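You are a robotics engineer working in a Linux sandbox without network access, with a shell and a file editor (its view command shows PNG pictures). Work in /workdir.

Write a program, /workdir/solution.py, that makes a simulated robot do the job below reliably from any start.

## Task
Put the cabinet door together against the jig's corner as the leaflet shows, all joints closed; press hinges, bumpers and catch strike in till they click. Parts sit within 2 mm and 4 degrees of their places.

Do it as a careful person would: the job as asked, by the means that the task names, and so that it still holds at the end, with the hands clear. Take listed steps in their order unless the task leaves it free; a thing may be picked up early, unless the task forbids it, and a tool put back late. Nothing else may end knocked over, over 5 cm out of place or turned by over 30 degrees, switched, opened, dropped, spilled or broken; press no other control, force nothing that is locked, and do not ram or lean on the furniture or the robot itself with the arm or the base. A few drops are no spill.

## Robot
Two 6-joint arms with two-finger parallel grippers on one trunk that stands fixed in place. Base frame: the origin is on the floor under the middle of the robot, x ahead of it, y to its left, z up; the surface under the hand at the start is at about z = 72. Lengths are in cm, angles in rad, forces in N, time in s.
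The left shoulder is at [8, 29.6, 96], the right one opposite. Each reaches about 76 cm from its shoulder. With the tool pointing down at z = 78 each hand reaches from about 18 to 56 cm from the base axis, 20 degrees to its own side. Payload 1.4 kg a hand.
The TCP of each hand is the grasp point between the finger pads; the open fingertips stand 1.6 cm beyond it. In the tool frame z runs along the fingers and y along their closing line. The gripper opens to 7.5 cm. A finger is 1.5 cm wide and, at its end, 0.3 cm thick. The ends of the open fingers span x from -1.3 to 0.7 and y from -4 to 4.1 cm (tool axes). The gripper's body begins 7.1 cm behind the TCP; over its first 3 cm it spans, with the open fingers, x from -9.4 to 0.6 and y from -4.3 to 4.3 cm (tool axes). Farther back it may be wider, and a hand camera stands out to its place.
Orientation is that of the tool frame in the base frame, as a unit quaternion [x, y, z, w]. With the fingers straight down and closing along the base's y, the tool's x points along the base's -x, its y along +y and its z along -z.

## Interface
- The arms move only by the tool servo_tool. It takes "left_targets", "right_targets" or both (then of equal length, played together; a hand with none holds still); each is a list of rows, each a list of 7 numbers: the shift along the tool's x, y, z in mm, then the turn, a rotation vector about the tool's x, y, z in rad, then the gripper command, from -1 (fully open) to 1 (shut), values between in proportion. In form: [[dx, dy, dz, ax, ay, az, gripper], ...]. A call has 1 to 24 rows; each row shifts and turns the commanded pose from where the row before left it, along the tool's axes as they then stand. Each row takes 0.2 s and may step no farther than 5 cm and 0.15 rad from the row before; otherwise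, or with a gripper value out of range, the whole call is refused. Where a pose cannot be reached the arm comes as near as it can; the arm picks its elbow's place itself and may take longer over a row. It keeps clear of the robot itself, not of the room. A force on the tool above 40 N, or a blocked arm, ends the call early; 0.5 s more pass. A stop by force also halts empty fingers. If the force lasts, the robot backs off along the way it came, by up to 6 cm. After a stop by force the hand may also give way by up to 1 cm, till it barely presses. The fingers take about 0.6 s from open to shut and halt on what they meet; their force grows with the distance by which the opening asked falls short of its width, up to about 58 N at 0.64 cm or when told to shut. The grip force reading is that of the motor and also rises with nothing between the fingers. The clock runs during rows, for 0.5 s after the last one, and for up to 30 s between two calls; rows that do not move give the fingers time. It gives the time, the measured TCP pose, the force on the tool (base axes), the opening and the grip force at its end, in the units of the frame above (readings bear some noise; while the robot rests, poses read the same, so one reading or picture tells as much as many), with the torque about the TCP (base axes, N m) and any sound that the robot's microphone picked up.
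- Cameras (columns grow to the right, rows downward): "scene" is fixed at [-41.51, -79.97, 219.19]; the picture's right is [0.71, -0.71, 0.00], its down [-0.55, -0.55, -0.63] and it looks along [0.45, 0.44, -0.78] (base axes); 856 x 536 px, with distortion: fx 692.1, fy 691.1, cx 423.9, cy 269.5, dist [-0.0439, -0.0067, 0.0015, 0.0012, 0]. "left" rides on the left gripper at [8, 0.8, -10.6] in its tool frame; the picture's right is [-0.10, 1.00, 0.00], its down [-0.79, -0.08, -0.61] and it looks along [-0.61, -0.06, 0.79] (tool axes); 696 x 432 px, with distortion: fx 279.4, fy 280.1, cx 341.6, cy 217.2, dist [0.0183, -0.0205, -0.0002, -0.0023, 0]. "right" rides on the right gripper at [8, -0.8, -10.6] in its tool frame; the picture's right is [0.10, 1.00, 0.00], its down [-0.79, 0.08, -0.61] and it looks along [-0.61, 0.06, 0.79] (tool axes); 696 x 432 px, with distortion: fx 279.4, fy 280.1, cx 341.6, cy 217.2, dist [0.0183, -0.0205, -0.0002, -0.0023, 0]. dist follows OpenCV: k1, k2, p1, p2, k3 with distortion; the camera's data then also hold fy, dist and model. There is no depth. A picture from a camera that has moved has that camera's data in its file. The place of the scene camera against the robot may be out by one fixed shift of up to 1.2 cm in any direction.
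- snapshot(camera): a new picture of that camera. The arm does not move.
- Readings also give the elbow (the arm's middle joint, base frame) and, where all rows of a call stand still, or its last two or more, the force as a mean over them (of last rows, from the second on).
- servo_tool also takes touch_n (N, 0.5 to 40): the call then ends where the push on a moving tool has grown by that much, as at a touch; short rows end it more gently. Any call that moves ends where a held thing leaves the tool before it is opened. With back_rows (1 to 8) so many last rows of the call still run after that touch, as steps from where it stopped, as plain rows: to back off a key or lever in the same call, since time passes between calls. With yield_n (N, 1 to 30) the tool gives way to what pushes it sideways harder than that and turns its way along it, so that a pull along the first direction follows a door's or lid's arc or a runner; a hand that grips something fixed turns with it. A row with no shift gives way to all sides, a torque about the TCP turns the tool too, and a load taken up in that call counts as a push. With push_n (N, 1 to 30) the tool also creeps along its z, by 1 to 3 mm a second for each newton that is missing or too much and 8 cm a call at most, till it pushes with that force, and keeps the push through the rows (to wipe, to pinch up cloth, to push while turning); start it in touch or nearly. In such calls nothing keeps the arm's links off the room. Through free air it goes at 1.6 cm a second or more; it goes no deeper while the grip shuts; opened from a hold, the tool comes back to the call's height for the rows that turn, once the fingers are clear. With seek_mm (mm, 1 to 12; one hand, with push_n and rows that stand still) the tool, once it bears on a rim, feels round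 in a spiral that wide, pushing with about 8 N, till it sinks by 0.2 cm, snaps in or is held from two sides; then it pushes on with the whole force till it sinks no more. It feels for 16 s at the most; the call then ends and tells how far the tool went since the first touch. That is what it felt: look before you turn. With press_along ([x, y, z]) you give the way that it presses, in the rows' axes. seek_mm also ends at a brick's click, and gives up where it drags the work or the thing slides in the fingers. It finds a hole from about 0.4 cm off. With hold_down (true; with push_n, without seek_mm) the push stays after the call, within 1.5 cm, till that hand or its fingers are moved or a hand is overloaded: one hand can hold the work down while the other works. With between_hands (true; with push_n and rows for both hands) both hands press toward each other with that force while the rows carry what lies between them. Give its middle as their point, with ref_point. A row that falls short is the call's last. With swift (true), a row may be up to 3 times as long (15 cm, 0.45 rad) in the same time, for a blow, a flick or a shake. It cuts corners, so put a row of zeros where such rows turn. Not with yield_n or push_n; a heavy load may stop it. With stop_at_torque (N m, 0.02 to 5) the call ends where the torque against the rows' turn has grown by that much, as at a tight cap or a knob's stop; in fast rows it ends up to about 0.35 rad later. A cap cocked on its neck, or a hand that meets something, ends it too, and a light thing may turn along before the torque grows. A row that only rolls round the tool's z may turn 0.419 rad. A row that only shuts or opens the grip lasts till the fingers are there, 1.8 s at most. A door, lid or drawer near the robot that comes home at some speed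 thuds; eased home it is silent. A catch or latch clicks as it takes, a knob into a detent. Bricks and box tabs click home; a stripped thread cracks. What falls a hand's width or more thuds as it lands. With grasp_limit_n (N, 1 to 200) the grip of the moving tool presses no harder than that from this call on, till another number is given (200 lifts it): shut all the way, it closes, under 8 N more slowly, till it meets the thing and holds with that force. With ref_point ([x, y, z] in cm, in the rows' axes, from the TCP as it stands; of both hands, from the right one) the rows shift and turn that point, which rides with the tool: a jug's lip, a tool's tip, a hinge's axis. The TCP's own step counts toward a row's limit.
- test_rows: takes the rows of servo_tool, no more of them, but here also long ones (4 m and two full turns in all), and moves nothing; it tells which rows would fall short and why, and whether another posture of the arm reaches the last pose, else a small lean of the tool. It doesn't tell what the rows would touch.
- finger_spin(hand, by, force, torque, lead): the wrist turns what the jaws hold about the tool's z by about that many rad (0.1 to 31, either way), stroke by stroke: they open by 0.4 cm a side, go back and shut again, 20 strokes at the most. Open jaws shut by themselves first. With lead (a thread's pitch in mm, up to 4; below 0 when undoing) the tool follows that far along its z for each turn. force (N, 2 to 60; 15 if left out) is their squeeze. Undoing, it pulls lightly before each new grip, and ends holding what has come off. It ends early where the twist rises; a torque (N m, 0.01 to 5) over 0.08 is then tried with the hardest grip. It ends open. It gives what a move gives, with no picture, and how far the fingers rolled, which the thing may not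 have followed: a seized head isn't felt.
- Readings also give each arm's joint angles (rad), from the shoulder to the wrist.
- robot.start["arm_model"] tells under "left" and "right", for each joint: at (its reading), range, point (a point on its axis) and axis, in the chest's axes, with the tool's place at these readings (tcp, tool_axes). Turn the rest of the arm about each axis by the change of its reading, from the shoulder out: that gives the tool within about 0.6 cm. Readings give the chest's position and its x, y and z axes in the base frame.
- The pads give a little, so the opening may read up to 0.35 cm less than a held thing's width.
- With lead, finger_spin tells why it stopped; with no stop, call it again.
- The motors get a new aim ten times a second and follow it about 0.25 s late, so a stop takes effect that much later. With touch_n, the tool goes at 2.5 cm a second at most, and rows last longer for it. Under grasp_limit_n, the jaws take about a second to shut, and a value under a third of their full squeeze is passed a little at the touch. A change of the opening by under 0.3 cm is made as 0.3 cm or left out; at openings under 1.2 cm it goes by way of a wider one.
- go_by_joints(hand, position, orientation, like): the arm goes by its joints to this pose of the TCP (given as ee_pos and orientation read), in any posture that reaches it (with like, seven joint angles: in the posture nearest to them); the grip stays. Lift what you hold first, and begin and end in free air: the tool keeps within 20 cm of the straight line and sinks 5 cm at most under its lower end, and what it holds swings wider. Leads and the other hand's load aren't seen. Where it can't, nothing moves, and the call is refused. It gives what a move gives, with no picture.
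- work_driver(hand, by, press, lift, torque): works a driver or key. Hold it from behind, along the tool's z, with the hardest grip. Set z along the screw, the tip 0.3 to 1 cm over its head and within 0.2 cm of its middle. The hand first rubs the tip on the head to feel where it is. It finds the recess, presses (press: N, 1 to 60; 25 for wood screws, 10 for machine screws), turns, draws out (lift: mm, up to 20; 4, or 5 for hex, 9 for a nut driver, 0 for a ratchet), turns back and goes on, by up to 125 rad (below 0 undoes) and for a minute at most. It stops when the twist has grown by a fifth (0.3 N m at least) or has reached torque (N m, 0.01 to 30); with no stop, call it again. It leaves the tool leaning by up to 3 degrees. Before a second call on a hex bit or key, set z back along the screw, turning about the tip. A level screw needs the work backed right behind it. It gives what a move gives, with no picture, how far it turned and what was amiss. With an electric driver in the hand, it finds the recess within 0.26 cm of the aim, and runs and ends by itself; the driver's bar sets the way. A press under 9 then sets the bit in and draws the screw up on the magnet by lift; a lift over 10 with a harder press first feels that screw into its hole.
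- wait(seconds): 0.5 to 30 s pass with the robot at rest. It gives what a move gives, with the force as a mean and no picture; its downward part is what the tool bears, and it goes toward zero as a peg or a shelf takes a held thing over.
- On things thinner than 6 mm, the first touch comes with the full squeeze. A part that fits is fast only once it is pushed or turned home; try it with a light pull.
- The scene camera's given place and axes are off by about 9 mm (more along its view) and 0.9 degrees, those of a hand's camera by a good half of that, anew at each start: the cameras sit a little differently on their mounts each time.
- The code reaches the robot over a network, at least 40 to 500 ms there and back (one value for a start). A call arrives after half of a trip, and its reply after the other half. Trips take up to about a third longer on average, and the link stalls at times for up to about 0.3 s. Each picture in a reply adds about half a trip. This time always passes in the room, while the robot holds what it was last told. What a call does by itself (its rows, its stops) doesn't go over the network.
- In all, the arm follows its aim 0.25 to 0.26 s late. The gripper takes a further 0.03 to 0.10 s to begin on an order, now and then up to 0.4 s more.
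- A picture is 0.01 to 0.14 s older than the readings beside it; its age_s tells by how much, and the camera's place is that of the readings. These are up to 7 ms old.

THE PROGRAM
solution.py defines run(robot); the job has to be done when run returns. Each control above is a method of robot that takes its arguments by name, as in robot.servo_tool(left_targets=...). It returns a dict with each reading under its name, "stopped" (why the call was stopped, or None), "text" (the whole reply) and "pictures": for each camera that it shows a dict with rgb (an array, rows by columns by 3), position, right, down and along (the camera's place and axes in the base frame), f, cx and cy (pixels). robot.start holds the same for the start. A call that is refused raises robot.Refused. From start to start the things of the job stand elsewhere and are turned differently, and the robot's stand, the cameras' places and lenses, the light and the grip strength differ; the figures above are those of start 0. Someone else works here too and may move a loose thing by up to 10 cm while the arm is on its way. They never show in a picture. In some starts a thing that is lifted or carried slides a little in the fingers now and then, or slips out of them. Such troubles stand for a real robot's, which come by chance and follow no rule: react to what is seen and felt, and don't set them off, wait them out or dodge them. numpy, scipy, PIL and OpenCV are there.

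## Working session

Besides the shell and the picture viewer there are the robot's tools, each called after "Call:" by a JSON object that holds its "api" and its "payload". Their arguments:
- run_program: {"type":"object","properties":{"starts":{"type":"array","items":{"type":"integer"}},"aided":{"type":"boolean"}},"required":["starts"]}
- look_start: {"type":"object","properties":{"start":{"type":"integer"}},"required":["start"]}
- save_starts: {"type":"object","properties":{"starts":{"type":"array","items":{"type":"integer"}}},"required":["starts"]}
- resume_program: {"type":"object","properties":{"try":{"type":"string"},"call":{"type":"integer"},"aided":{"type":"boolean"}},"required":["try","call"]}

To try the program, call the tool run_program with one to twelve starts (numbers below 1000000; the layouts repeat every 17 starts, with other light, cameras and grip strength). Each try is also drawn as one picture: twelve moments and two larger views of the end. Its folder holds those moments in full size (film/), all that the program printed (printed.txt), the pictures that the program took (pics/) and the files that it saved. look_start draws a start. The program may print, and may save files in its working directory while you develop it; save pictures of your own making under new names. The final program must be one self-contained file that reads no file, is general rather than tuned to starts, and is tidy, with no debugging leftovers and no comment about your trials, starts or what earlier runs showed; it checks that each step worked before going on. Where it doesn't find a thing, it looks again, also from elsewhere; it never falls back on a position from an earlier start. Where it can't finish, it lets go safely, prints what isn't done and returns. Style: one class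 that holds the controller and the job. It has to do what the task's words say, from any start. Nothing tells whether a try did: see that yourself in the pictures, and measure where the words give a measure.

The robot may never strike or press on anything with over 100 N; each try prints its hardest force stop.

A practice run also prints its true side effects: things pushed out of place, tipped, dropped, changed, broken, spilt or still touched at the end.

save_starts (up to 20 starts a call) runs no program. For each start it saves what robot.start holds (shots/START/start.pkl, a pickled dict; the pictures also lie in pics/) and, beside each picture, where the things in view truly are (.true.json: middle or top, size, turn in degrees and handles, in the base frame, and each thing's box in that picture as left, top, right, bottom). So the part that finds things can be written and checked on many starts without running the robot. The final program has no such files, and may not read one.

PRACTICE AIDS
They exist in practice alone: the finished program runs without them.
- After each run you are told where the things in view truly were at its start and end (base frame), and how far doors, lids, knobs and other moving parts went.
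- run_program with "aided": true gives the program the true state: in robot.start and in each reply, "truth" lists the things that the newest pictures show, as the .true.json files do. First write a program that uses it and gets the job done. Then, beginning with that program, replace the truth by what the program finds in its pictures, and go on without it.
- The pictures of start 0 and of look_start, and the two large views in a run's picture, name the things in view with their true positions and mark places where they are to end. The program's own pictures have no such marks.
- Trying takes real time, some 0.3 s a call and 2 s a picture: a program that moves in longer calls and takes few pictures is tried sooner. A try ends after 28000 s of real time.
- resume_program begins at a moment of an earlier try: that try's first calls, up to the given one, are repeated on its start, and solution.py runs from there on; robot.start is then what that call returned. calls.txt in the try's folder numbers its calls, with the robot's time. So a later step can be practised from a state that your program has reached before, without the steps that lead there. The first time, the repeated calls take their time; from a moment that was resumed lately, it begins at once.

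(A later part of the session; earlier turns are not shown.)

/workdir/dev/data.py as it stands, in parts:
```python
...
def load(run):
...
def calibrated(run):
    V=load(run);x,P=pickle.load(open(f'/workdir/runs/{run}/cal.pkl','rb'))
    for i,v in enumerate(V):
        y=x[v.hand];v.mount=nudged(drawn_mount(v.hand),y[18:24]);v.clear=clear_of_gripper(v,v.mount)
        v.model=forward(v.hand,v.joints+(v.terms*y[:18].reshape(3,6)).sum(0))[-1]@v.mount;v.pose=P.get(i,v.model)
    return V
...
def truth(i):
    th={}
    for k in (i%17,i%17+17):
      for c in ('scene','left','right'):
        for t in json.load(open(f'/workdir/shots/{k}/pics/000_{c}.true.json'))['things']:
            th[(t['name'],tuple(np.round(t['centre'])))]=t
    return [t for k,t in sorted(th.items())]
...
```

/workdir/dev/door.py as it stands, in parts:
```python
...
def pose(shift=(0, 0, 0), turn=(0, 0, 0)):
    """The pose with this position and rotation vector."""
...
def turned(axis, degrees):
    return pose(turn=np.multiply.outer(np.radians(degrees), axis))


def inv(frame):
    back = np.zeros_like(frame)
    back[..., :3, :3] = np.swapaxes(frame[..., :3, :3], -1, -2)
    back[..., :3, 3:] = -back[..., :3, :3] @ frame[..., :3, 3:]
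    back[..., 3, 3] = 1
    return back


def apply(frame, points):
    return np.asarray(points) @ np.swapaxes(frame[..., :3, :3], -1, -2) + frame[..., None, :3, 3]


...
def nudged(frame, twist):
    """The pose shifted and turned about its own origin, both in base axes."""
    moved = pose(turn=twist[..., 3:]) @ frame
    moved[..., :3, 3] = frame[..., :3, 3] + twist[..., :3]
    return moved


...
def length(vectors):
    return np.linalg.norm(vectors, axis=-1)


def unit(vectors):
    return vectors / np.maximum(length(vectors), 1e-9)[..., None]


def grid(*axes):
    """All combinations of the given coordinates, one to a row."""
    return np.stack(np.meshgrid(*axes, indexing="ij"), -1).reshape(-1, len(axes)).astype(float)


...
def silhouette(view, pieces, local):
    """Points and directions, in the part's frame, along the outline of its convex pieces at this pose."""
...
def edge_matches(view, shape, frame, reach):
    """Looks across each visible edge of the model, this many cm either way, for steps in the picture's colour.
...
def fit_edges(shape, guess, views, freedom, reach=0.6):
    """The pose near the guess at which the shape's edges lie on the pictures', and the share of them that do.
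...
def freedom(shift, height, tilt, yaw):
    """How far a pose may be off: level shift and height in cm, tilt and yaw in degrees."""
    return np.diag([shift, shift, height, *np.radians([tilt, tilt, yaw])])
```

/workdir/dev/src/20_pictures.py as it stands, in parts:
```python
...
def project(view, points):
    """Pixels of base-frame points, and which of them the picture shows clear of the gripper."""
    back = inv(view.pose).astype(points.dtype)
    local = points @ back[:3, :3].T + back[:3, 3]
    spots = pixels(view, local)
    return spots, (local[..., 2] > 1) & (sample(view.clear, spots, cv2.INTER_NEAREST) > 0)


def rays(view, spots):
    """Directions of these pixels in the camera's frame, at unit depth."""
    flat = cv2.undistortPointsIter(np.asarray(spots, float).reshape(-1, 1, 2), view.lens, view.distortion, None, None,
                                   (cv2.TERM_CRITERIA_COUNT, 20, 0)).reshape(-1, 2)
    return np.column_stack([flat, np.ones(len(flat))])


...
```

```bash
cd /workdir; cat dev/data.py dev/proxy.py dev/core0.py solution.py; cat dev/t4.py
```

```text
import os; os.environ['OPENBLAS_NUM_THREADS']='1'
from door import *
import pickle,glob,time,sys,json
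from view import grid as show
cv2.setNumThreads(1)
np.set_printoptions(precision=3,suppress=True,linewidth=220)
JI=[0,1,3,4,5,6]
def read_joints(r,h):
    T=pose(r[h+'_ee_pos'],Rotation.from_quat(r[h+'_orientation']).as_rotvec())
    F=forward(h,np.array(r[h+'_joint angles'])[JI])[-1]
    return inverse(h,nudged(T,twist_between(T,F)*[0,0,0,.5,.5,.5]))
def mkview(h,pic,r,drift,tag):
    q=read_joints(r,h)
    v=SimpleNamespace(hand=h,rgb=pic['rgb'],lens=np.array([[pic['f'],0,pic['cx']-.5],[0,pic['fy'],pic['cy']-.5],[0,0,1]]),distortion=np.array(pic['dist'],float),joints=q,terms=error_terms(h,q,drift),opening=r[h+'_opening'],tag=tag)
    v.pose=forward(h,q)[-1]@drawn_mount(h); return v
def load(run):
    d=f'/workdir/runs/{run}';V=[]
    if os.path.exists(d+'/calls.pkl'):
        st,log=pickle.load(open(d+'/calls.pkl','rb'));files={h:iter(sorted(glob.glob(f'{d}/pics/*_{h}.png'),key=lambda f:int(os.path.basename(f).split('_')[0]))[1:]) for h in HANDS};last=st;drift={h:np.zeros(6) for h in HANDS}
        for j,(n,kw,r,tag) in enumerate(log):
            if n=='snapshot':
                h=kw['camera'];pic=dict(r['pictures'][h]);pic['rgb']=cv2.imread(next(files[h]))[:,:,::-1].copy();V.append(mkview(h,pic,last,drift[h],tag))
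            elif 'left_ee_pos' in r:
                for h in HANDS: drift[h]=np.clip(drift[h]+(read_joints(r,h)-read_joints(last,h))/.004,-1,1)
                last=r
    else:
        L=pickle.load(open(d+'/log.pkl','rb'));qp={}
        for s in L['shots']:
            h=s['hand'];q=read_joints(s['read'],h);V.append(mkview(h,s['pic'],s['read'],np.clip((q-qp.get(h,q))/.004,-1,1),s['tag']));qp[h]=q
    return V
def cal(run,tags=None):
    V=load(run);out={};P={}
    for h in HANDS:
        t=time.time();m,e=mount_from_fingers(h,[v for v in V if v.hand==h and v.tag=='finger' and v.opening>3]);M=nudged(drawn_mount(h),m)
        I=[i for i,v in enumerate(V) if v.hand==h and (v.tag not in('finger','grip') if tags is None else v.tag in tags)];S=[V[i] for i in I]
        for v in S: v.clear=clear_of_gripper(v,M);v.pose=forward(h,v.joints)[-1]@M
        x,mis=calibration(S,m,np.r_[.015,.015,.02,.0007,.0007,.001],73.);out[h]=x;P.update(zip(I,modelled_cameras(S,x)[0]))
        print(run,h,'fing %.2f mis %.2f t %.1f'%(e,mis,time.time()-t),np.degrees(x[:6]).round(2),np.degrees(x[12:18]).round(2))
    pickle.dump((out,P),open(f'/workdir/runs/{run}/cal.pkl','wb'))
def calibrated(run):
    V=load(run);x,P=pickle.load(open(f'/workdir/runs/{run}/cal.pkl','rb'))
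    for i,v in enumerate(V):
        y=x[v.hand];v.mount=nudged(drawn_mount(v.hand),y[18:24]);v.clear=clear_of_gripper(v,v.mount)
        v.model=forward(v.hand,v.joints+(v.terms*y[:18].reshape(3,6)).sum(0))[-1]@v.mount;v.pose=P.get(i,v.model)
    return V
if __name__=='__main__':
    for r in sys.argv[1:]: cal(r)
def truth(i):
    th={}
    for k in (i%17,i%17+17):
      for c in ('scene','left','right'):
        for t in json.load(open(f'/workdir/shots/{k}/pics/000_{c}.true.json'))['things']:
            th[(t['name'],tuple(np.round(t['centre'])))]=t
    return [t for k,t in sorted(th.items())]
def draw(v,shape,T,im=None,col=(255,0,0),s=1):
    im=cv2.resize(v.rgb,None,fx=s,fy=s,interpolation=cv2.INTER_CUBIC) if im is None else im
    e=silhouette(v,shape.pieces,inv(v.pose)@T) if shape.rims is None else shape.rims
    sp,ok=project(v,apply(T,e[:,0]))
    for p in (sp[ok]+.5)*s-.5: cv2.circle(im,tuple(np.round(p*4).astype(int)),4,col,-1,shift=2)
    return im
import pickle,time
import numpy as np
class Proxy:
    def __init__(s,robot):
        s._r=robot; s.start=robot.start; s.Refused=robot.Refused; s.log=[]; s.tag=''
    def __getattr__(s,name):
        f=getattr(s._r,name)
        def g(**kw):
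            r=f(**kw)
            s.log.append((name,kw,{k:(v if k!='pictures' else {c:{a:b for a,b in p.items() if a!='rgb'} for c,p in v.items()}) for k,v in r.items()},s.tag))
            return r
        return g
    def save(s):
        st={k:v for k,v in s.start.items() if k!='pictures'}
        pickle.dump((st,s.log),open('calls.pkl','wb'))
import os
os.environ.setdefault("OPENBLAS_NUM_THREADS", "1")
import cv2
import numpy as np
from scipy.spatial.transform import Rotation

X, Y, Z = np.eye(3)
HANDS = {"left": 1, "right": -1}
SHOULDER = np.array([6.0, 30.0, 96.0])
LINKS = np.array([SHOULDER, [2, 0, 0], [0, 0, 26.4], [24.5, 0, 6], [0, 0, -7.4], [0, 0, 0]])
AXES = np.array([-Z, Y, Y, Y, X, Z])
ZEROS = np.array([0, 0, 1, 1, 1, 0]) * np.pi / 2
LIMITS = np.array([[-2.583, -1.536, 0.24, -1.536, 0.035, -2.059], [3.019, 2.059, 3.054, 1.536, 3.107, 2.059]])
WRIST = np.array([-4.4, 0, -16.63])
MASSES = np.array([1.5, 1.0, 0.45, 0.4, 0.7])

def pose(shift=(0, 0, 0), turn=(0, 0, 0)):
    shift, turn = np.broadcast_arrays(np.asarray(shift, float), np.asarray(turn, float))
    out = np.zeros(shift.shape[:-1] + (4, 4))
    out[..., :3, :3] = Rotation.from_rotvec(turn.reshape(-1, 3).copy()).as_matrix().reshape(shift.shape + (3,))
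    out[..., :3, 3] = shift
    out[..., 3, 3] = 1
    return out
def turned(axis, degrees):
    return pose(turn=np.multiply.outer(np.radians(degrees), axis))
def inv(frame):
    out = np.zeros_like(frame)
    out[..., :3, :3] = np.swapaxes(frame[..., :3, :3], -1, -2)
    out[..., :3, 3:] = -out[..., :3, :3] @ frame[..., :3, 3:]
    out[..., 3, 3] = 1
    return out
def apply(frame, points):
    return np.asarray(points) @ np.swapaxes(frame[..., :3, :3], -1, -2) + frame[..., None, :3, 3]
def rotvec(frame):
    return Rotation.from_matrix(frame[..., :3, :3].reshape(-1, 3, 3)).as_rotvec().reshape(frame.shape[:-2] + (3,))
def mirrored(hand, frame):
    flip = np.array([1, HANDS[hand], 1, 1])
    return frame * flip * flip[:, None]
DOWN = turned(Y, 180)
def forward(hand, joints):
    frame, frames = np.eye(4), []
    for i in range(6):
        frame = frame @ pose(LINKS[i], np.multiply.outer(joints[..., i] - ZEROS[i], AXES[i]))
        frames.append(frame)
    frames.append(frame @ DOWN @ pose(-WRIST))
    return mirrored(hand, np.stack(frames, -3))
def inverse(hand, tool):
    link = mirrored(hand, tool) @ pose(WRIST) @ DOWN
    x, y, z = np.moveaxis(link[..., :3, 3] - SHOULDER, -1, 0)
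    swing = -np.arctan2(y, x)
    m = pose(turn=np.multiply.outer(swing, Z)) @ link
    pitch = np.arctan2(m[..., 0, 2], m[..., 2, 2])
    out = np.hypot(x, y) - LINKS[1, 0] - LINKS[4, 2] * np.sin(pitch)
    up = z - LINKS[4, 2] * np.cos(pitch)
    upper, fore, span = LINKS[2, 2], np.linalg.norm(LINKS[3]), np.hypot(out, up)
    bend = np.arccos(np.clip((span**2 - upper**2 - fore**2) / (2 * upper * fore), -1, 1))
    lift = np.arctan2(out, up) - np.arctan2(fore * np.sin(bend), upper + fore * np.cos(bend))
    elbow = bend + np.arctan2(LINKS[3, 2], LINKS[3, 0])
    return np.stack([swing, lift, elbow, pitch + np.pi - lift - elbow,
                     np.pi / 2 - np.arcsin(np.clip(m[..., 1, 2], -1, 1)), np.arctan2(m[..., 1, 0], m[..., 1, 1])], -1)
def slack(joints):
    return np.minimum(joints - LIMITS[0], LIMITS[1] - joints).min(-1)
def aimed(x, y, z, yaw=0, pitch=0, lean=0, roll=0):
    return pose([x, y, z]) @ turned(Z, yaw) @ turned(Y, -pitch) @ turned(X, lean) @ turned(Z, roll) @ DOWN
SURVEY = np.array([[30, 50, 86, 15, -8, 0], [45, 50, 87, 0, 25, 0], [40, 44, 86, -50, 10, 0], [30, 36, 92, -10, -20, 25],
                   [45, 28, 90, 0, 15, 0], [42, 20, 86, 40, 35, 0], [46, 12, 88, -15, 20, -20], [32, 12, 87, -65, -10, 0],
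                   [28, 22, 88, 0, -22, 0], [36, 30, 88, 65, -5, 0], [40, 38, 86, -15, 42, -15]])
import sys; sys.path.insert(0,'/workdir/dev')
from core0 import *
from proxy import Proxy
import pickle,time
def reading(r,h): return pose(r[h+'_ee_pos'],Rotation.from_quat(r[h+'_orientation']).as_rotvec())
def run(robot):
    t0=time.time();rb=Proxy(robot); cmd={h:reading(robot.start,h) for h in HANDS}; g={h:-1. for h in HANDS}; cmds=[]
    def play(paths,still=0):
        rows={}
        for h,P in paths.items():
            D=inv(np.concatenate([cmd[h][None],P[:-1]]))@P; cmd[h]=P[-1]
            rows[h]=np.c_[D[:,:3,3]*10,rotvec(D),np.full(len(D),g[h])].tolist()+[[0]*6+[g[h]]]*still
        for k in range(0,len(rows[h]),24):
            r=rb.servo_tool(**{h+'_targets':v[k:k+24] for h,v in rows.items()})
        cmds.append((len(rb.log)-1,dict(cmd)))
        for h in paths:
            e=(reading(r,h)-cmd[h])[:3,3]
            if np.linalg.norm(e)>1.2 or r['stopped']: print('SHORT',rb.tag,h,e,r['stopped']); cmd[h]=reading(r,h)
    def move(goals,still=0):
        for n in range(2,200):
            s=np.linspace(0,1,n+1); s=(s+.6*(3*s*s-2*s**3-s))[:,None]; paths={}
            for h,T in goals.items():
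                P=forward(h,inverse(h,cmd[h])*(1-s)+inverse(h,T)*s)[:,-1]; P[:,:3,3]=cmd[h][:3,3]*(1-s)+T[:3,3]*s; paths[h]=P
            D=np.concatenate([inv(P[:-1])@P[1:] for P in paths.values()])
            if np.linalg.norm(D[:,:3,3],axis=1).max()<4.8 and np.linalg.norm(rotvec(D),axis=1).max()<.145: break
        play({h:P[1:] for h,P in paths.items()},still)
    def snap():
        for h in HANDS: rb.snapshot(camera=h)
    rb.tag='finger'
    move({'left':aimed(40,40,104,0,60),'right':aimed(40,-25,104,0,60)},1); snap()
    for w in (4,0):
        for h in HANDS: g[h]=1-2*w/7.5
        play({h:cmd[h][None] for h in HANDS},2)
        if w: snap()
    rb.tag='survey'
    for s in SURVEY:
        move({'left':aimed(*s),'right':aimed(*(s-[0,50,0,0,0,0]))},1); snap(); rb.wait(seconds=.5); cmds.append((len(rb.log)-1,dict(cmd)))
    rb.save(); pickle.dump(cmds,open('cmds.pkl','wb')); print('real',t0%10000,time.time()-t0)
from data import *
def rect(a,b,z): return SimpleNamespace(rims=rim([[-a/2,-b/2,z],[a/2,-b/2,z],[a/2,b/2,z],[-a/2,b/2,z]]),tint=np.array([.6,.6,.4]))
SH={'hinge stile':rect(28,5.5,.95),'catch stile':rect(28,5.5,.95),'door rail':rect(5,12,.95),'door plank':rect(19.3,4.3,.3)}
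for i in map(int,sys.argv[1:]):
  A=calibrated(f'007_start{i}');x=pickle.load(open(f'../runs/007_start{i}/cal.pkl','rb'))[0]
  for k,h in enumerate(HANDS):
    V=[v for v in A if v.tag=='survey' and v.hand==h];c=np.array([6,30*HANDS[h],0]);out=[]
    TT=[t for t in truth(i) if t['name'] in SH and t['tilt']==0 and (t['name']=='door plank')==(k==1)]
    best=None
    for a in np.arange(-3,3.1,1):
        G=pose(c)@turned(Z,a)@pose(-c);t=TT[0];r=fit_edges(SH[t['name']],G@pose(t['centre'])@turned(Z,t['yaw']),V,freedom(1,.1,.2,2))
        if best is None or r[1]>best[0]: best=(r[1],G)
    P=[];Q=[]
    for t in TT:
        T0=pose(t['centre'])@turned(Z,t['yaw']);T,q=fit_edges(SH[t['name']],best[1]@T0,V,freedom(1,.3,.3,2),1.);w=twist_between(T0,T)
        out.append(np.r_[w[:3],np.degrees(w[5]),q]);P.append(T0[:3,3]);Q.append(w)
    P=np.array(P);Q=np.array(Q);J=np.cross(Z,P-c)[:,:2].ravel();a=J@Q[:,:2].ravel()/(J@J)
    print(i,h,'rot by pos %.2f'%np.degrees(a),'by yaw %.2f'%np.degrees(Q[:,5].mean()),'res',(Q[:,:2]-a*J.reshape(-1,2)).mean(0).round(2),'z',Q[:,2].round(2),'q',np.array(out)[:,4].round(2))
```

```bash
cd /workdir; cat dev/view.py; cat dev/t2.py; cd dev; python -c "
from data import *
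for r in ['006_start16','006_start1']:
    V=calibrated(r)
    print(r,[(i,v.hand[0],v.tag) for i,v in enumerate(V)])
for t in truth(16): print(t)
"
```

```text
import cv2,numpy as np,pickle
def grid(ims,nc,s=1,out='/workdir/v/a.png',flip=False,labels=None):
    ims=[np.ascontiguousarray((im[::-1,::-1] if flip else im)[:,:,::-1] if im.ndim==3 else np.dstack([im[::-1,::-1] if flip else im]*3)) for im in ims]
    if s!=1: ims=[cv2.resize(im,None,fx=s,fy=s,interpolation=cv2.INTER_AREA if s<1 else cv2.INTER_CUBIC) for im in ims]
    H=max(im.shape[0] for im in ims);W=max(im.shape[1] for im in ims)
    ims=[cv2.copyMakeBorder(im,0,H-im.shape[0],0,W-im.shape[1],0) for im in ims]
    if labels is not None:
        for im,l in zip(ims,labels): cv2.putText(im,str(l),(4,16),0,.5,(0,255,255),1)
    while len(ims)%nc: ims.append(np.zeros_like(ims[0]))
    cv2.imwrite(out,np.vstack([np.hstack(ims[j:j+nc]) for j in range(0,len(ims),nc)]))
def lg(r): return pickle.load(open(f'/workdir/runs/{r}/log.pkl','rb'))
from data import *
ims=[]
for i in map(int,sys.argv[1:]):
  for h in HANDS:
    V=[v for v in calibrated(f'007_start{i}') if v.tag=='survey' and v.hand==h]
    P=plane([14,-56],[82,70],.16,73.6);A=[];O=[]
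    for v in V:
        s,ok=project(v,P);A.append(np.where(ok[...,None],sample(v.rgb,s).astype(np.float32),np.nan))
    im=np.nan_to_num(np.nanmedian(A,0)).astype(np.uint8)
    for t in truth(i): cv2.drawMarker(im,(int((t['centre'][1]+56)/.16),int((t['centre'][0]-14)/.16)),(255,0,0),0,12)
    ims.append(im[::-1,::-1])
show(ims,2,1)
006_start16 [(0, 'l', 'finger'), (1, 'r', 'finger'), (2, 'l', 'finger'), (3, 'r', 'finger'), (4, 'l', 'finger'), (5, 'r', 'finger'), (6, 'l', 'survey'), (7, 'r', 'survey'), (8, 'l', 'survey'), (9, 'r', 'survey'), (10, 'l', 'survey'), (11, 'r', 'survey'), (12, 'l', 'survey'), (13, 'r', 'survey'), (14, 'l', 'survey'), (15, 'r', 'survey'), (16, 'l', 'survey'), (17, 'r', 'survey'), (18, 'l', 'survey'), (19, 'r', 'survey'), (20, 'l', 'survey'), (21, 'r', 'survey'), (22, 'l', 'survey'), (23, 'r', 'survey'), (24, 'r', 'hinge'), (25, 'r', 'hinge'), (26, 'r', 'hinge'), (27, 'r', 'hinge'), (28, 'r', 'hinge'), (29, 'r', 'bumper'), (30, 'r', 'bumper'), (31, 'r', 'bumper'), (32, 'r', 'strike'), (33, 'r', 'strike'), (34, 'r', 'block'), (35, 'r', 'block'), (36, 'r', 'plank'), (37, 'r', 'plank'), (38, 'l', 'rail'), (39, 'l', 'rail'), (40, 'l', 'rail'), (41, 'l', 'stileend'), (42, 'l', 'stileend'), (43, 'l', 'cup'), (44, 'l', 'cup'), (45, 'l', 'corner'), (46, 'l', 'corner'), (47, 'l', 'corner'), (48, 'l', 'fenceend'), (49, 'l', 'fenceend')]
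006_start1 [(0, 'l', 'finger'), (1, 'r', 'finger'), (2, 'l', 'finger'), (3, 'r', 'finger'), (4, 'l', 'finger'), (5, 'r', 'finger'), (6, 'l', 'survey'), (7, 'r', 'survey'), (8, 'l', 'survey'), (9, 'r', 'survey'), (10, 'l', 'survey'), (11, 'r', 'survey'), (12, 'l', 'survey'), (13, 'r', 'survey'), (14, 'l', 'survey'), (15, 'r', 'survey'), (16, 'l', 'survey'), (17, 'r', 'survey'), (18, 'l', 'survey'), (19, 'r', 'survey'), (20, 'l', 'survey'), (21, 'r', 'survey'), (22, 'l', 'survey'), (23, 'r', 'survey'), (24, 'r', 'hingeup'), (25, 'r', 'hingeup'), (26, 'r', 'hingeup'), (27, 'r', 'hingeup'), (28, 'r', 'hinge'), (29, 'r', 'hinge'), (30, 'r', 'hinge'), (31, 'r', 'grip'), (32, 'r', 'grip'), (33, 'r', 'grip'), (34, 'r', 'grip'), (35, 'r', 'grip'), (36, 'r', 'grip'), (37, 'r', 'grip'), (38, 'r', 'grip')]
{'name': 'cabinet leg', 'centre': [50.2, -39.8, 75.7], 'size': [3.2, 3.2, 7.4], 'yaw': -90.0, 'tilt': 0, 'foot_top_z': [72.0, 79.4], 'box': [337, 215, 357, 254]}
{'name': 'catch stile', 'centre': [38.2, 31.4, 72.9], 'size': [28.0, 5.5, 1.9], 'yaw': -3.0, 'tilt': 0, 'foot_top_z': [72.0, 73.9], 'box': [673, 84, 758, 240]}
{'name': 'catch strike', 'centre': [44.2, -1.6, 73.5], 'size': [1.8, 1.8, 1.8], 'yaw': -160.0, 'tilt': 0, 'foot_top_z': [72.6, 74.4], 'box': [565, 198, 579, 209]}
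{'name': 'cup hinge', 'centre': [51.0, -30.5, 73.1], 'size': [6.2, 3.8, 7.8], 'yaw': 121.0, 'tilt': 105, 'foot_top_z': [70.3, 76.0], 'box': [374, 206, 408, 245]}
{'name': 'cup hinge', 'centre': [67.4, -15.3, 73.1], 'size': [6.2, 3.8, 7.8], 'yaw': -12.0, 'tilt': 105, 'foot_top_z': [70.3, 76.0]}
{'name': 'door leaflet', 'centre': [63.4, 12.5, 85.3], 'size': [42.0, 19.3, 26.5], 'yaw': -90.0, 'tilt': 0, 'foot_top_z': [72.0, 98.5], 'box': [325, 247, 615, 462]}
{'name': 'door plank', 'centre': [32.7, -30.2, 73.1], 'size': [19.4, 4.4, 0.6], 'yaw': -3.0, 'tilt': 17, 'foot_top_z': [72.0, 74.2], 'box': [390, 45, 461, 190]}
{'name': 'door plank', 'centre': [35.1, -21.1, 73.2], 'size': [19.4, 4.4, 0.6], 'yaw': 0.0, 'tilt': 0, 'foot_top_z': [72.9, 73.5], 'box': [445, 73, 519, 203]}
{'name': 'door plank', 'centre': [34.9, -12.4, 73.2], 'size': [19.4, 4.4, 0.6], 'yaw': -6.0, 'tilt': 0, 'foot_top_z': [72.9, 73.5], 'box': [490, 73, 588, 203]}
{'name': 'door rail', 'centre': [30.7, 49.9, 72.9], 'size': [5.0, 13.4, 1.9], 'yaw': -101.0, 'tilt': 0, 'foot_top_z': [72.0, 73.9]}
{'name': 'door rail', 'centre': [61.8, 45.6, 72.9], 'size': [5.0, 13.4, 1.9], 'yaw': -118.0, 'tilt': 0, 'foot_top_z': [72.0, 73.9], 'box': [702, 244, 736, 279]}
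{'name': 'hinge stile', 'centre': [38.4, 41.8, 72.9], 'size': [28.0, 5.5, 1.9], 'yaw': 0.0, 'tilt': 0, 'foot_top_z': [72.0, 73.9], 'box': [710, 122, 758, 240]}
{'name': 'leg socket', 'centre': [32.5, -57.5, 74.0], 'size': [5.2, 5.2, 4.0], 'yaw': -85.0, 'tilt': 0, 'foot_top_z': [72.0, 76.0], 'box': [195, 98, 245, 143]}
{'name': 'leg socket', 'centre': [32.5, -48.5, 74.0], 'size': [5.2, 5.2, 4.0], 'yaw': -97.0, 'tilt': 0, 'foot_top_z': [72.0, 76.0], 'box': [269, 100, 310, 144]}
{'name': 'leg socket', 'centre': [41.5, -48.5, 74.0], 'size': [5.2, 5.2, 4.0], 'yaw': -82.0, 'tilt': 0, 'foot_top_z': [72.0, 76.0], 'box': [272, 163, 311, 201]}
{'name': 'press-in bumper', 'centre': [34.3, -36.8, 72.7], 'size': [1.4, 1.4, 2.0], 'yaw': -22.0, 'tilt': 90, 'foot_top_z': [72.0, 73.4], 'box': [367, 128, 379, 144]}
{'name': 'press-in bumper', 'centre': [48.9, -18.5, 72.7], 'size': [1.4, 1.4, 2.0], 'yaw': -41.0, 'tilt': 90, 'foot_top_z': [72.0, 73.4], 'box': [458, 214, 470, 224]}
```

View /workdir/start0/pics/000_scene.png

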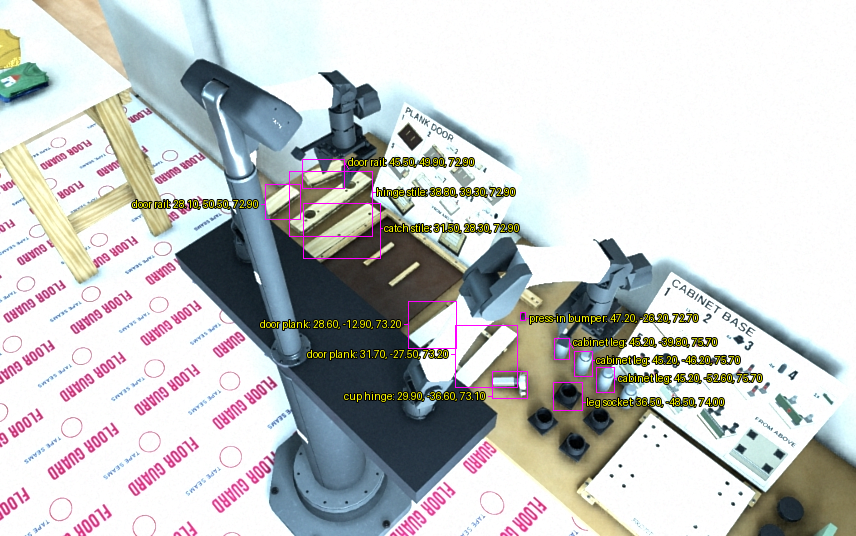

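```bash
cd /workdir/dev; python -c "
from data import *
V=calibrated('006_start16')
I=[38,39,40,41,42,43,45,46,47]
show([V[i].rgb for i in I],3,.9,flip=True,labels=I)
"
```

```text
(no output)
```

View /workdir/v/a.png

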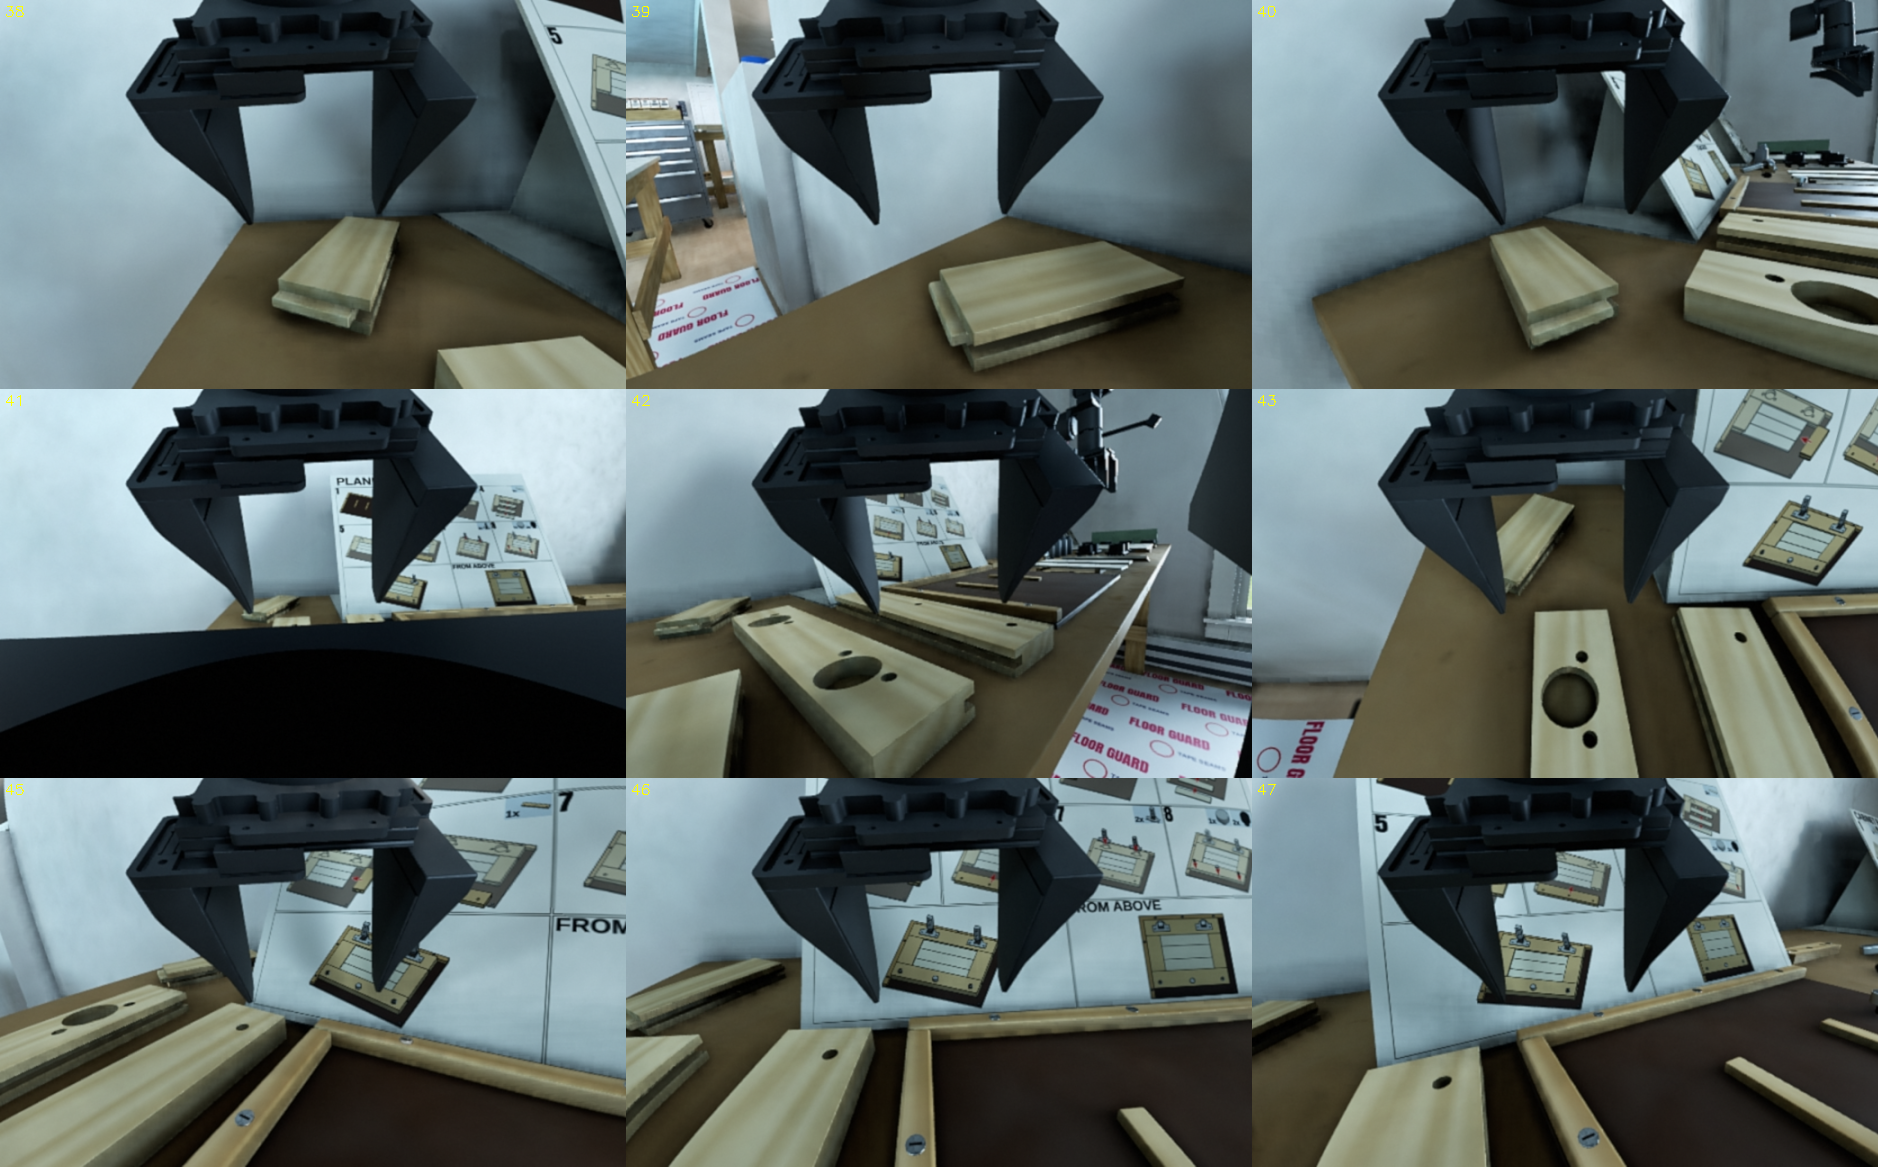

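```bash
cd /workdir/dev; python -c "
from data import *
V=calibrated('006_start16');W=calibrated('006_start1')
def crop(v,c,r=6,n=420):
    s,_=project(v,np.array([c],float));k=r*v.lens[0,0]/length(v.pose[:3,3]-c);M=np.array([[-2*k/n,0,s[0,0]+k],[0,-2*k/n,s[0,1]+k]])
    return cv2.warpAffine(v.rgb,M,(n,n),flags=cv2.INTER_CUBIC|cv2.WARP_INVERSE_MAP)
ims=[crop(V[i],[51,-30.5,73.5]) for i in range(24,29)]+[crop(W[i],[54,-20,75]) for i in range(24,28)]+[crop(V[i],[34.3,-36.8,72.7],2.5) for i in (29,30,31)]+[crop(V[i],[44.2,-1.6,73.5],2.5) for i in (32,33)]
show(ims,5,.9)
"
```

```text
(no output)
```

View /workdir/v/a.png

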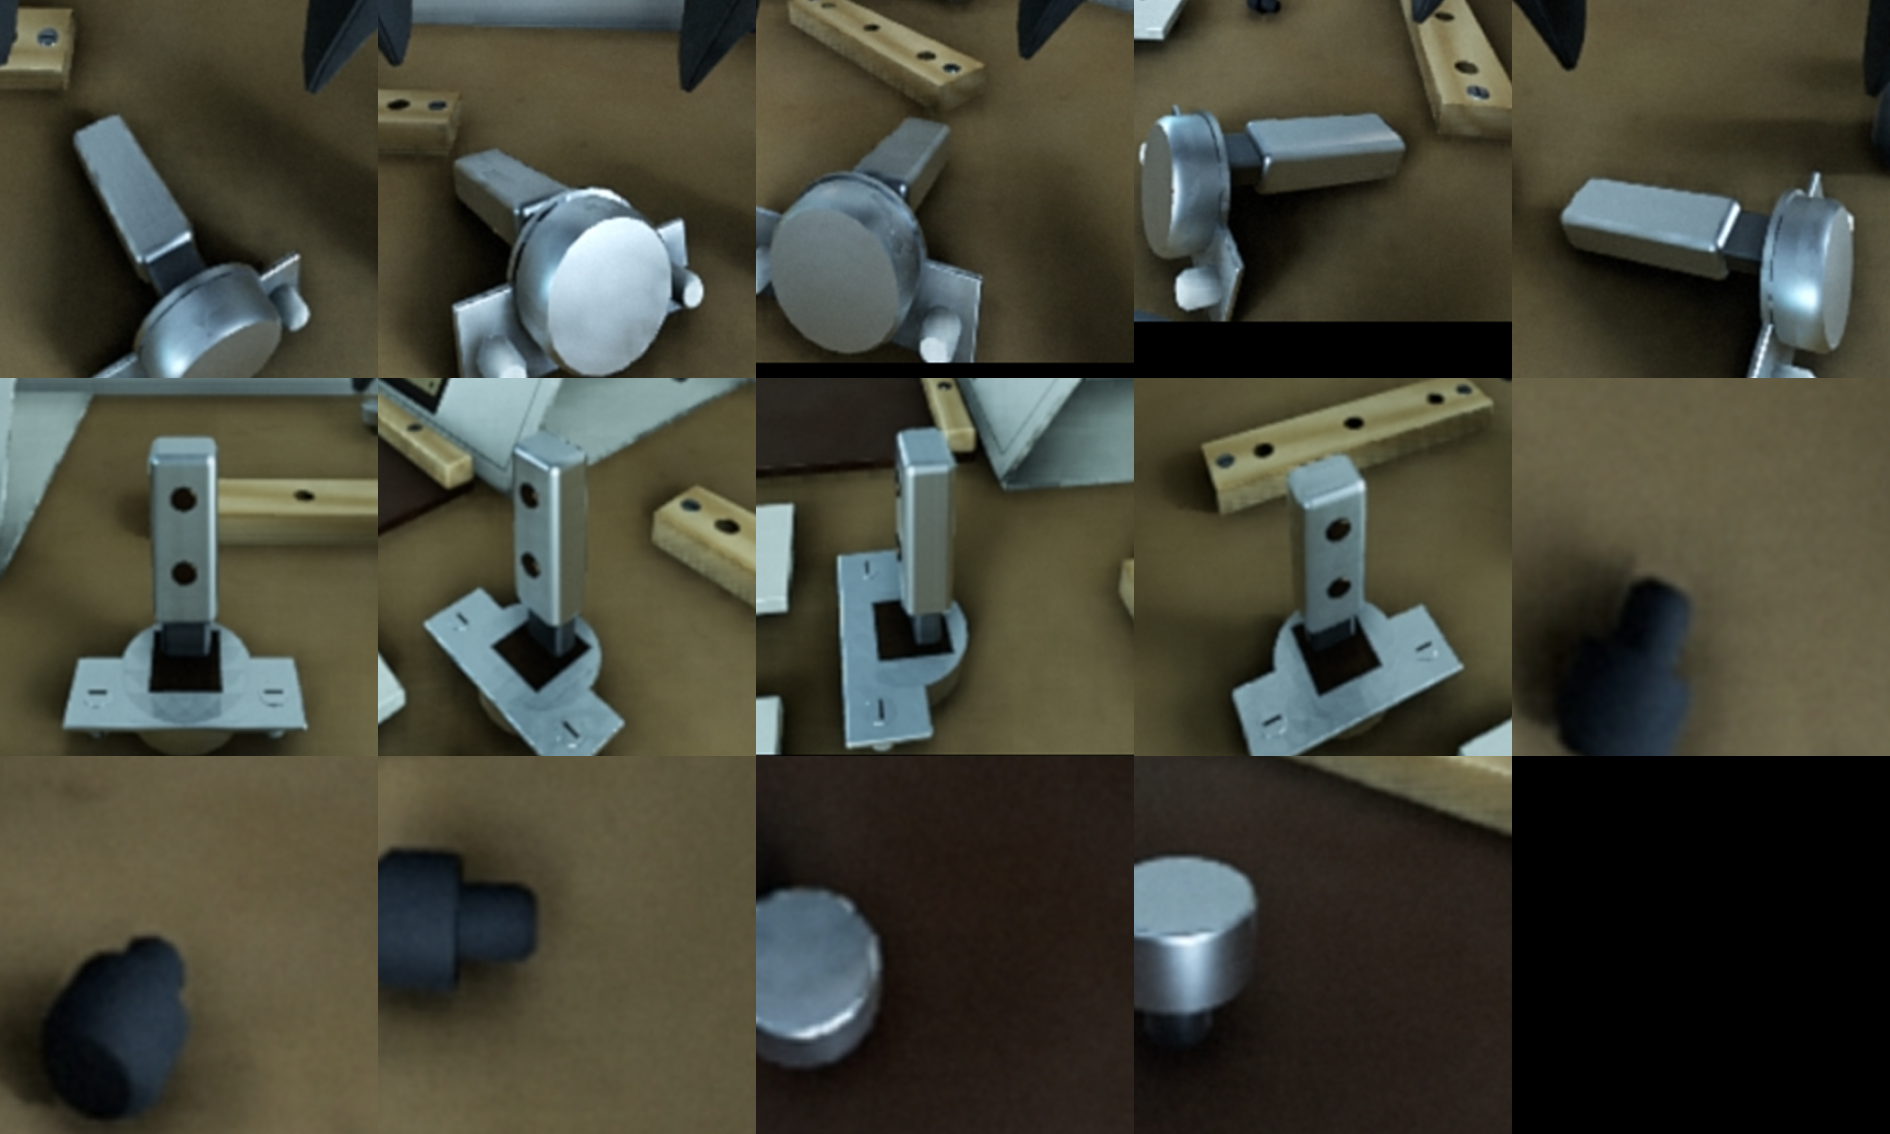

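```bash
cd /workdir/dev; cat > m1.py <<'E'
from data import *
def lathe(profile,at=(0,0),n=24):
    a=np.linspace(0,2*np.pi,n,endpoint=False)
    return np.array([[at[0]+r*np.cos(t),at[1]+r*np.sin(t),z] for r,z in profile for t in a])
def rbox(x,y,z,r):
    out=[]
    for d in np.array([[0,1,1],[1,0,1],[1,1,0],[.3,.3,1],[.3,1,.3],[1,.3,.3]])*r:
        out.append(grid([x[0]+d[0],x[1]-d[0]],[y[0]+d[1],y[1]-d[1]],[z[0]+d[2],z[1]-d[2]]))
    return np.concatenate(out)
def sd(view,pieces,T,pts):
    best=np.full(len(pts),1e9)
    for p in pieces:
        f=pixels64(view,apply(inv(view.pose)@T,p));h=cv2.convexHull(f.astype(np.float32),clockwise=False,returnPoints=False)[:,0];c=f[h];d=np.roll(c,-1,0)-c
        t=np.clip(((pts[:,None]-c)*d).sum(2)/((d*d).sum(1)+1e-12),0,1);dist=length(pts[:,None]-c-t[...,None]*d).min(1)
        cr=d[:,0]*(pts[:,None,1]-c[:,1])-d[:,1]*(pts[:,None,0]-c[:,0]);ins=(cr>=0).all(1)|(cr<=0).all(1)
        best=np.minimum(best,np.where(ins,-dist,dist))
    return best
def pixels64(view,l):
    x,y=l[:,0]/l[:,2],l[:,1]/l[:,2];k1,k2,p1,p2=view.distortion[:4];r=x*x+y*y;g=1+r*(k1+r*k2);(fx,_,cx),(_,fy,cy)=view.lens[:2]
    return np.stack([fx*(x*g+2*p1*x*y+p2*(r+2*x*x))+cx,fy*(y*g+p1*(r+2*y*y)+2*p2*x*y)+cy],-1)
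def pfit(make,P,groups,reaches=(.5,.3,.2,.15,.12),sig=.3):
    names=list(P);p0=np.array([P[k] for k in names],float);p=p0.copy();Ts=[g[0] for g in groups]
    for reach in reaches:
        sh=SimpleNamespace(pieces=make(SimpleNamespace(**dict(zip(names,p)))),rims=None,tint=None);M=[]
        for T,g in zip(Ts,groups):
            m=[]
            for v in g[1]:
                e,s,n,f,st=edge_matches(v,sh,T,reach);w=st*np.exp(-.5*(f/(np.abs(f).max()*.6))**2);k=w.argmax(1);r=np.arange(len(k));ok=st[r,k]>.3
                m.append((s+n*f[r,k][:,None])[ok].astype(float))
            M.append(m)
        def res(x):
            pc=make(SimpleNamespace(**dict(zip(names,x[:len(p)]))));out=[(x[:len(p)]-p0)/sig]
            for j,(T,g,m) in enumerate(zip(Ts,groups,M)):
                T=nudged(T,x[len(p)+6*j:][:6]);out.append(x[len(p)+6*j:][:6]*.5)
                out+=[sd(v,pc,T,q) for v,q in zip(g[1],m)]
            return np.concatenate(out)
        r=optimize.least_squares(res,np.r_[p,np.zeros(6*len(Ts))],lambda x:optimize.approx_fprime(x,res,1e-4),loss='cauchy',f_scale=max(.6,reach*5),max_nfev=15)
        p=r.x[:len(p)];Ts=[nudged(T,r.x[len(p)+6*j:][:6]) for j,T in enumerate(Ts)];print(reach,'med',np.median(abs(r.fun)).round(2))
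    print({k:round(float(a),3) for k,a in zip(names,p)})
    return SimpleNamespace(pieces=make(SimpleNamespace(**dict(zip(names,p)))),rims=None,tint=None),Ts
def crop(v,sh,T,r=6,n=420,c=None):
    c=T[:3,3] if c is None else apply(T,[c])[0]
    s,_=project(v,np.array([c],float));k=r*v.lens[0,0]/length(v.pose[:3,3]-c);M=np.array([[-2*k/n,0,s[0,0]+k],[0,-2*k/n,s[0,1]+k]])
    im=cv2.warpAffine(v.rgb,M,(n,n),flags=cv2.INTER_CUBIC|cv2.WARP_INVERSE_MAP)
    if sh is not None:
        e=silhouette(v,sh.pieces,inv(v.pose)@T) if sh.rims is None else sh.rims
        sp=(project(v,apply(T,e[:,0]))[0]-M[:,2])/M[0,0]
        for q in sp: cv2.circle(im,tuple(np.round(q*4).astype(int)),5,(255,0,0),-1,shift=2)
    return im
def tri(V,px):
    A=np.zeros((3,3));b=np.zeros(3)
    for v,p in zip(V,px):
        d=unit(v.pose[:3,:3]@rays(v,[p])[0]);N=np.eye(3)-np.outer(d,d);A+=N;b+=N@v.pose[:3,3]
    return np.linalg.solve(A,b)
def hinge(p):
    return [lathe([(p.rb,-p.d),(p.r,-p.d+p.tp),(p.r,0)]),lathe([(p.rf,0),(p.rf,p.t)]),grid([-p.px,p.px],[p.y0,p.y1],[0,p.t]),
            *[lathe([(p.db,-p.dl),(p.dr,-p.dl+p.dt),(p.dr,0)],(s*p.dx,p.dy),12) for s in (-1,1)],grid([-p.nx,p.nx],[p.n0,p.n1],[0,2]),rbox([-p.ax,p.ax],[p.a0,p.a1],[p.z0,p.z1],.2)]
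HP=dict(rb=1.45,d=1.15,r=1.72,tp=.3,rf=1.78,t=.1,px=3.1,y0=-2,y1=.1,db=.25,dl=.9,dr=.38,dt=.3,dx=2.25,dy=-.95,nx=.55,n0=.5,n1=1.1,ax=.8,a0=.3,a1=1.55,z0=1.4,z1=6.6)
E
python -c "
from m1 import *
V=calibrated('006_start16');W=calibrated('006_start1')
print([t for t in truth(1) if t['name']=='cup hinge'])
sh=SimpleNamespace(pieces=hinge(SimpleNamespace(**HP)),rims=None,tint=None)
def search(VV,T0):
    best=[]
    for dx in (-2,-1,0,1,2):
      for dy in (-2,-1,0,1,2):
        T,q=fit_edges(sh,pose([dx,dy,0])@T0,VV,freedom(1,.3,3,5),1.);best.append((q,dx,dy,T))
    best.sort(key=lambda a:-a[0]);print([(round(b[0],2),b[1],b[2]) for b in best[:5]]);return best[0][3]
T1=search(V[24:29],pose([51,-30.5,73.1])@turned(Z,121)@turned(X,105)@pose([0,0,-2.7]))
t=[t for t in truth(1) if t['name']=='cup hinge' and t['tilt']<20][0]
T2=search(W[24:28],pose(t['centre'])@turned(Z,t['yaw'])@pose([0,0,-2.7]))
pickle.dump((T1,T2),open('h0.pkl','wb'))
show([crop(v,sh,T1,c=[0,0,2]) for v in V[24:29]]+[crop(v,sh,T2,c=[0,0,2]) for v in W[24:28]],5,.9)
"
```

```text
[{'name': 'cup hinge', 'centre': [53.7, -20.7, 75.9], 'size': [6.2, 3.8, 7.8], 'yaw': -89.0, 'tilt': 0, 'foot_top_z': [72.0, 79.8], 'box': [459, 235, 490, 257]}, {'name': 'cup hinge', 'centre': [54.9, -33.9, 73.1], 'size': [6.2, 3.8, 7.8], 'yaw': -153.0, 'tilt': 105, 'foot_top_z': [70.3, 76.0], 'box': [362, 239, 413, 274]}]
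[(np.float64(0.63), -1, 1), (np.float64(0.47), -2, 1), (np.float64(0.36), -1, 0), (np.float64(0.32), -1, 2), (np.float64(0.31), -2, 0)]
[(np.float64(0.7), -1, 1), (np.float64(0.61), -1, 0), (np.float64(0.36), -1, -1), (np.float64(0.33), -1, 2), (np.float64(0.3), 1, 1)]
```

View /workdir/v/a.png

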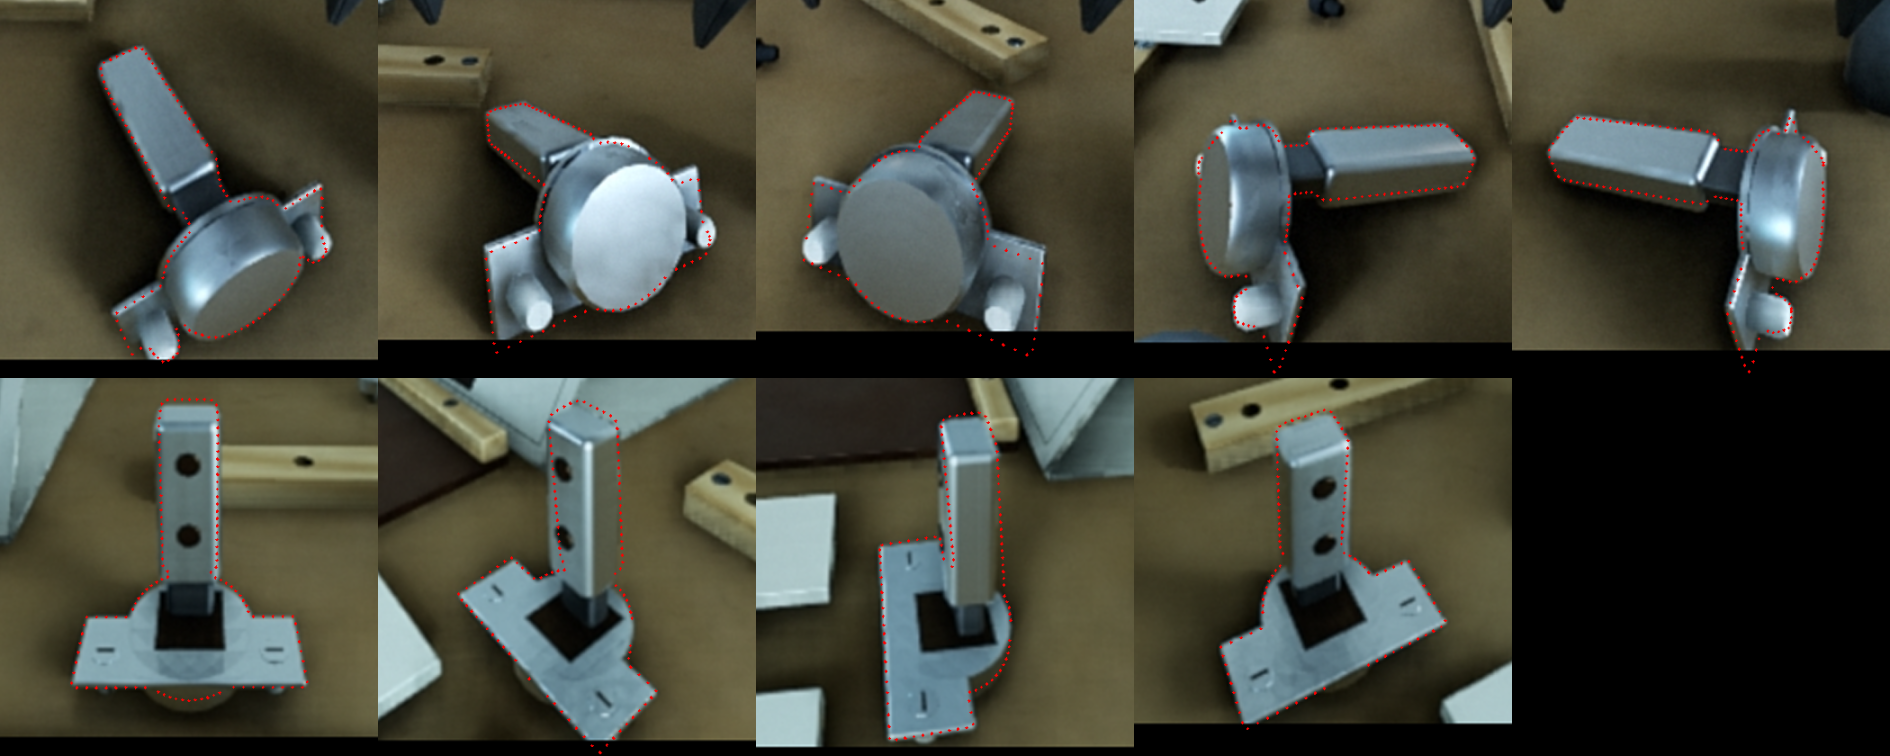

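```bash
cd /workdir/dev; python -c "
from m1 import *
V=calibrated('006_start16');W=calibrated('006_start1')
T1,T2=pickle.load(open('h0.pkl','rb'))
HP.update(a0=.15,a1=1.35,n0=.45,n1=1.05,y0=-1.95)
sh,(T1,T2)=pfit(hinge,HP,[(T1,V[24:29]),(T2@pose([0,0,0]),W[24:28])],(.35,.3,.2,.15,.12,.1),.15)
print(T1,T2,np.degrees(np.arccos(T1[2,2])),apply(T1,np.concatenate(sh.pieces))[:,2].min(),apply(T2,np.concatenate(sh.pieces))[:,2].min())
show([crop(v,sh,T1,c=[0,0,2]) for v in V[24:29]]+[crop(v,sh,T2,c=[0,0,2]) for v in W[24:28]],5,.9)
"
```

```text
0.35 med 0.5
0.3 med 0.35
0.2 med 0.31
0.15 med 0.3
0.12 med 0.28
0.1 med 0.28
{'rb': 1.556, 'd': 1.342, 'r': 1.735, 'tp': 0.255, 'rf': 1.88, 't': -0.051, 'px': 3.089, 'y0': -1.91, 'y1': 0.291, 'db': 0.287, 'dl': 1.109, 'dr': 0.399, 'dt': 0.216, 'dx': 2.356, 'dy': -0.943, 'nx': 0.653, 'n0': 0.268, 'n1': 0.966, 'ax': 0.843, 'a0': -0.093, 'a1': 1.295, 'z0': 1.369, 'z1': 6.492}
[[ -0.521   0.239   0.819  47.626]
 [  0.853   0.139   0.503 -30.785]
 [  0.006   0.961  -0.276  73.758]
 [  0.      0.      0.      1.   ]] [[  0.019   1.      0.016  52.769]
 [ -1.      0.019  -0.001 -19.916]
 [ -0.002  -0.016   1.     72.693]
 [  0.      0.      0.      1.   ]] 106.04385496415402 71.90246481947229 71.3260801162858
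```

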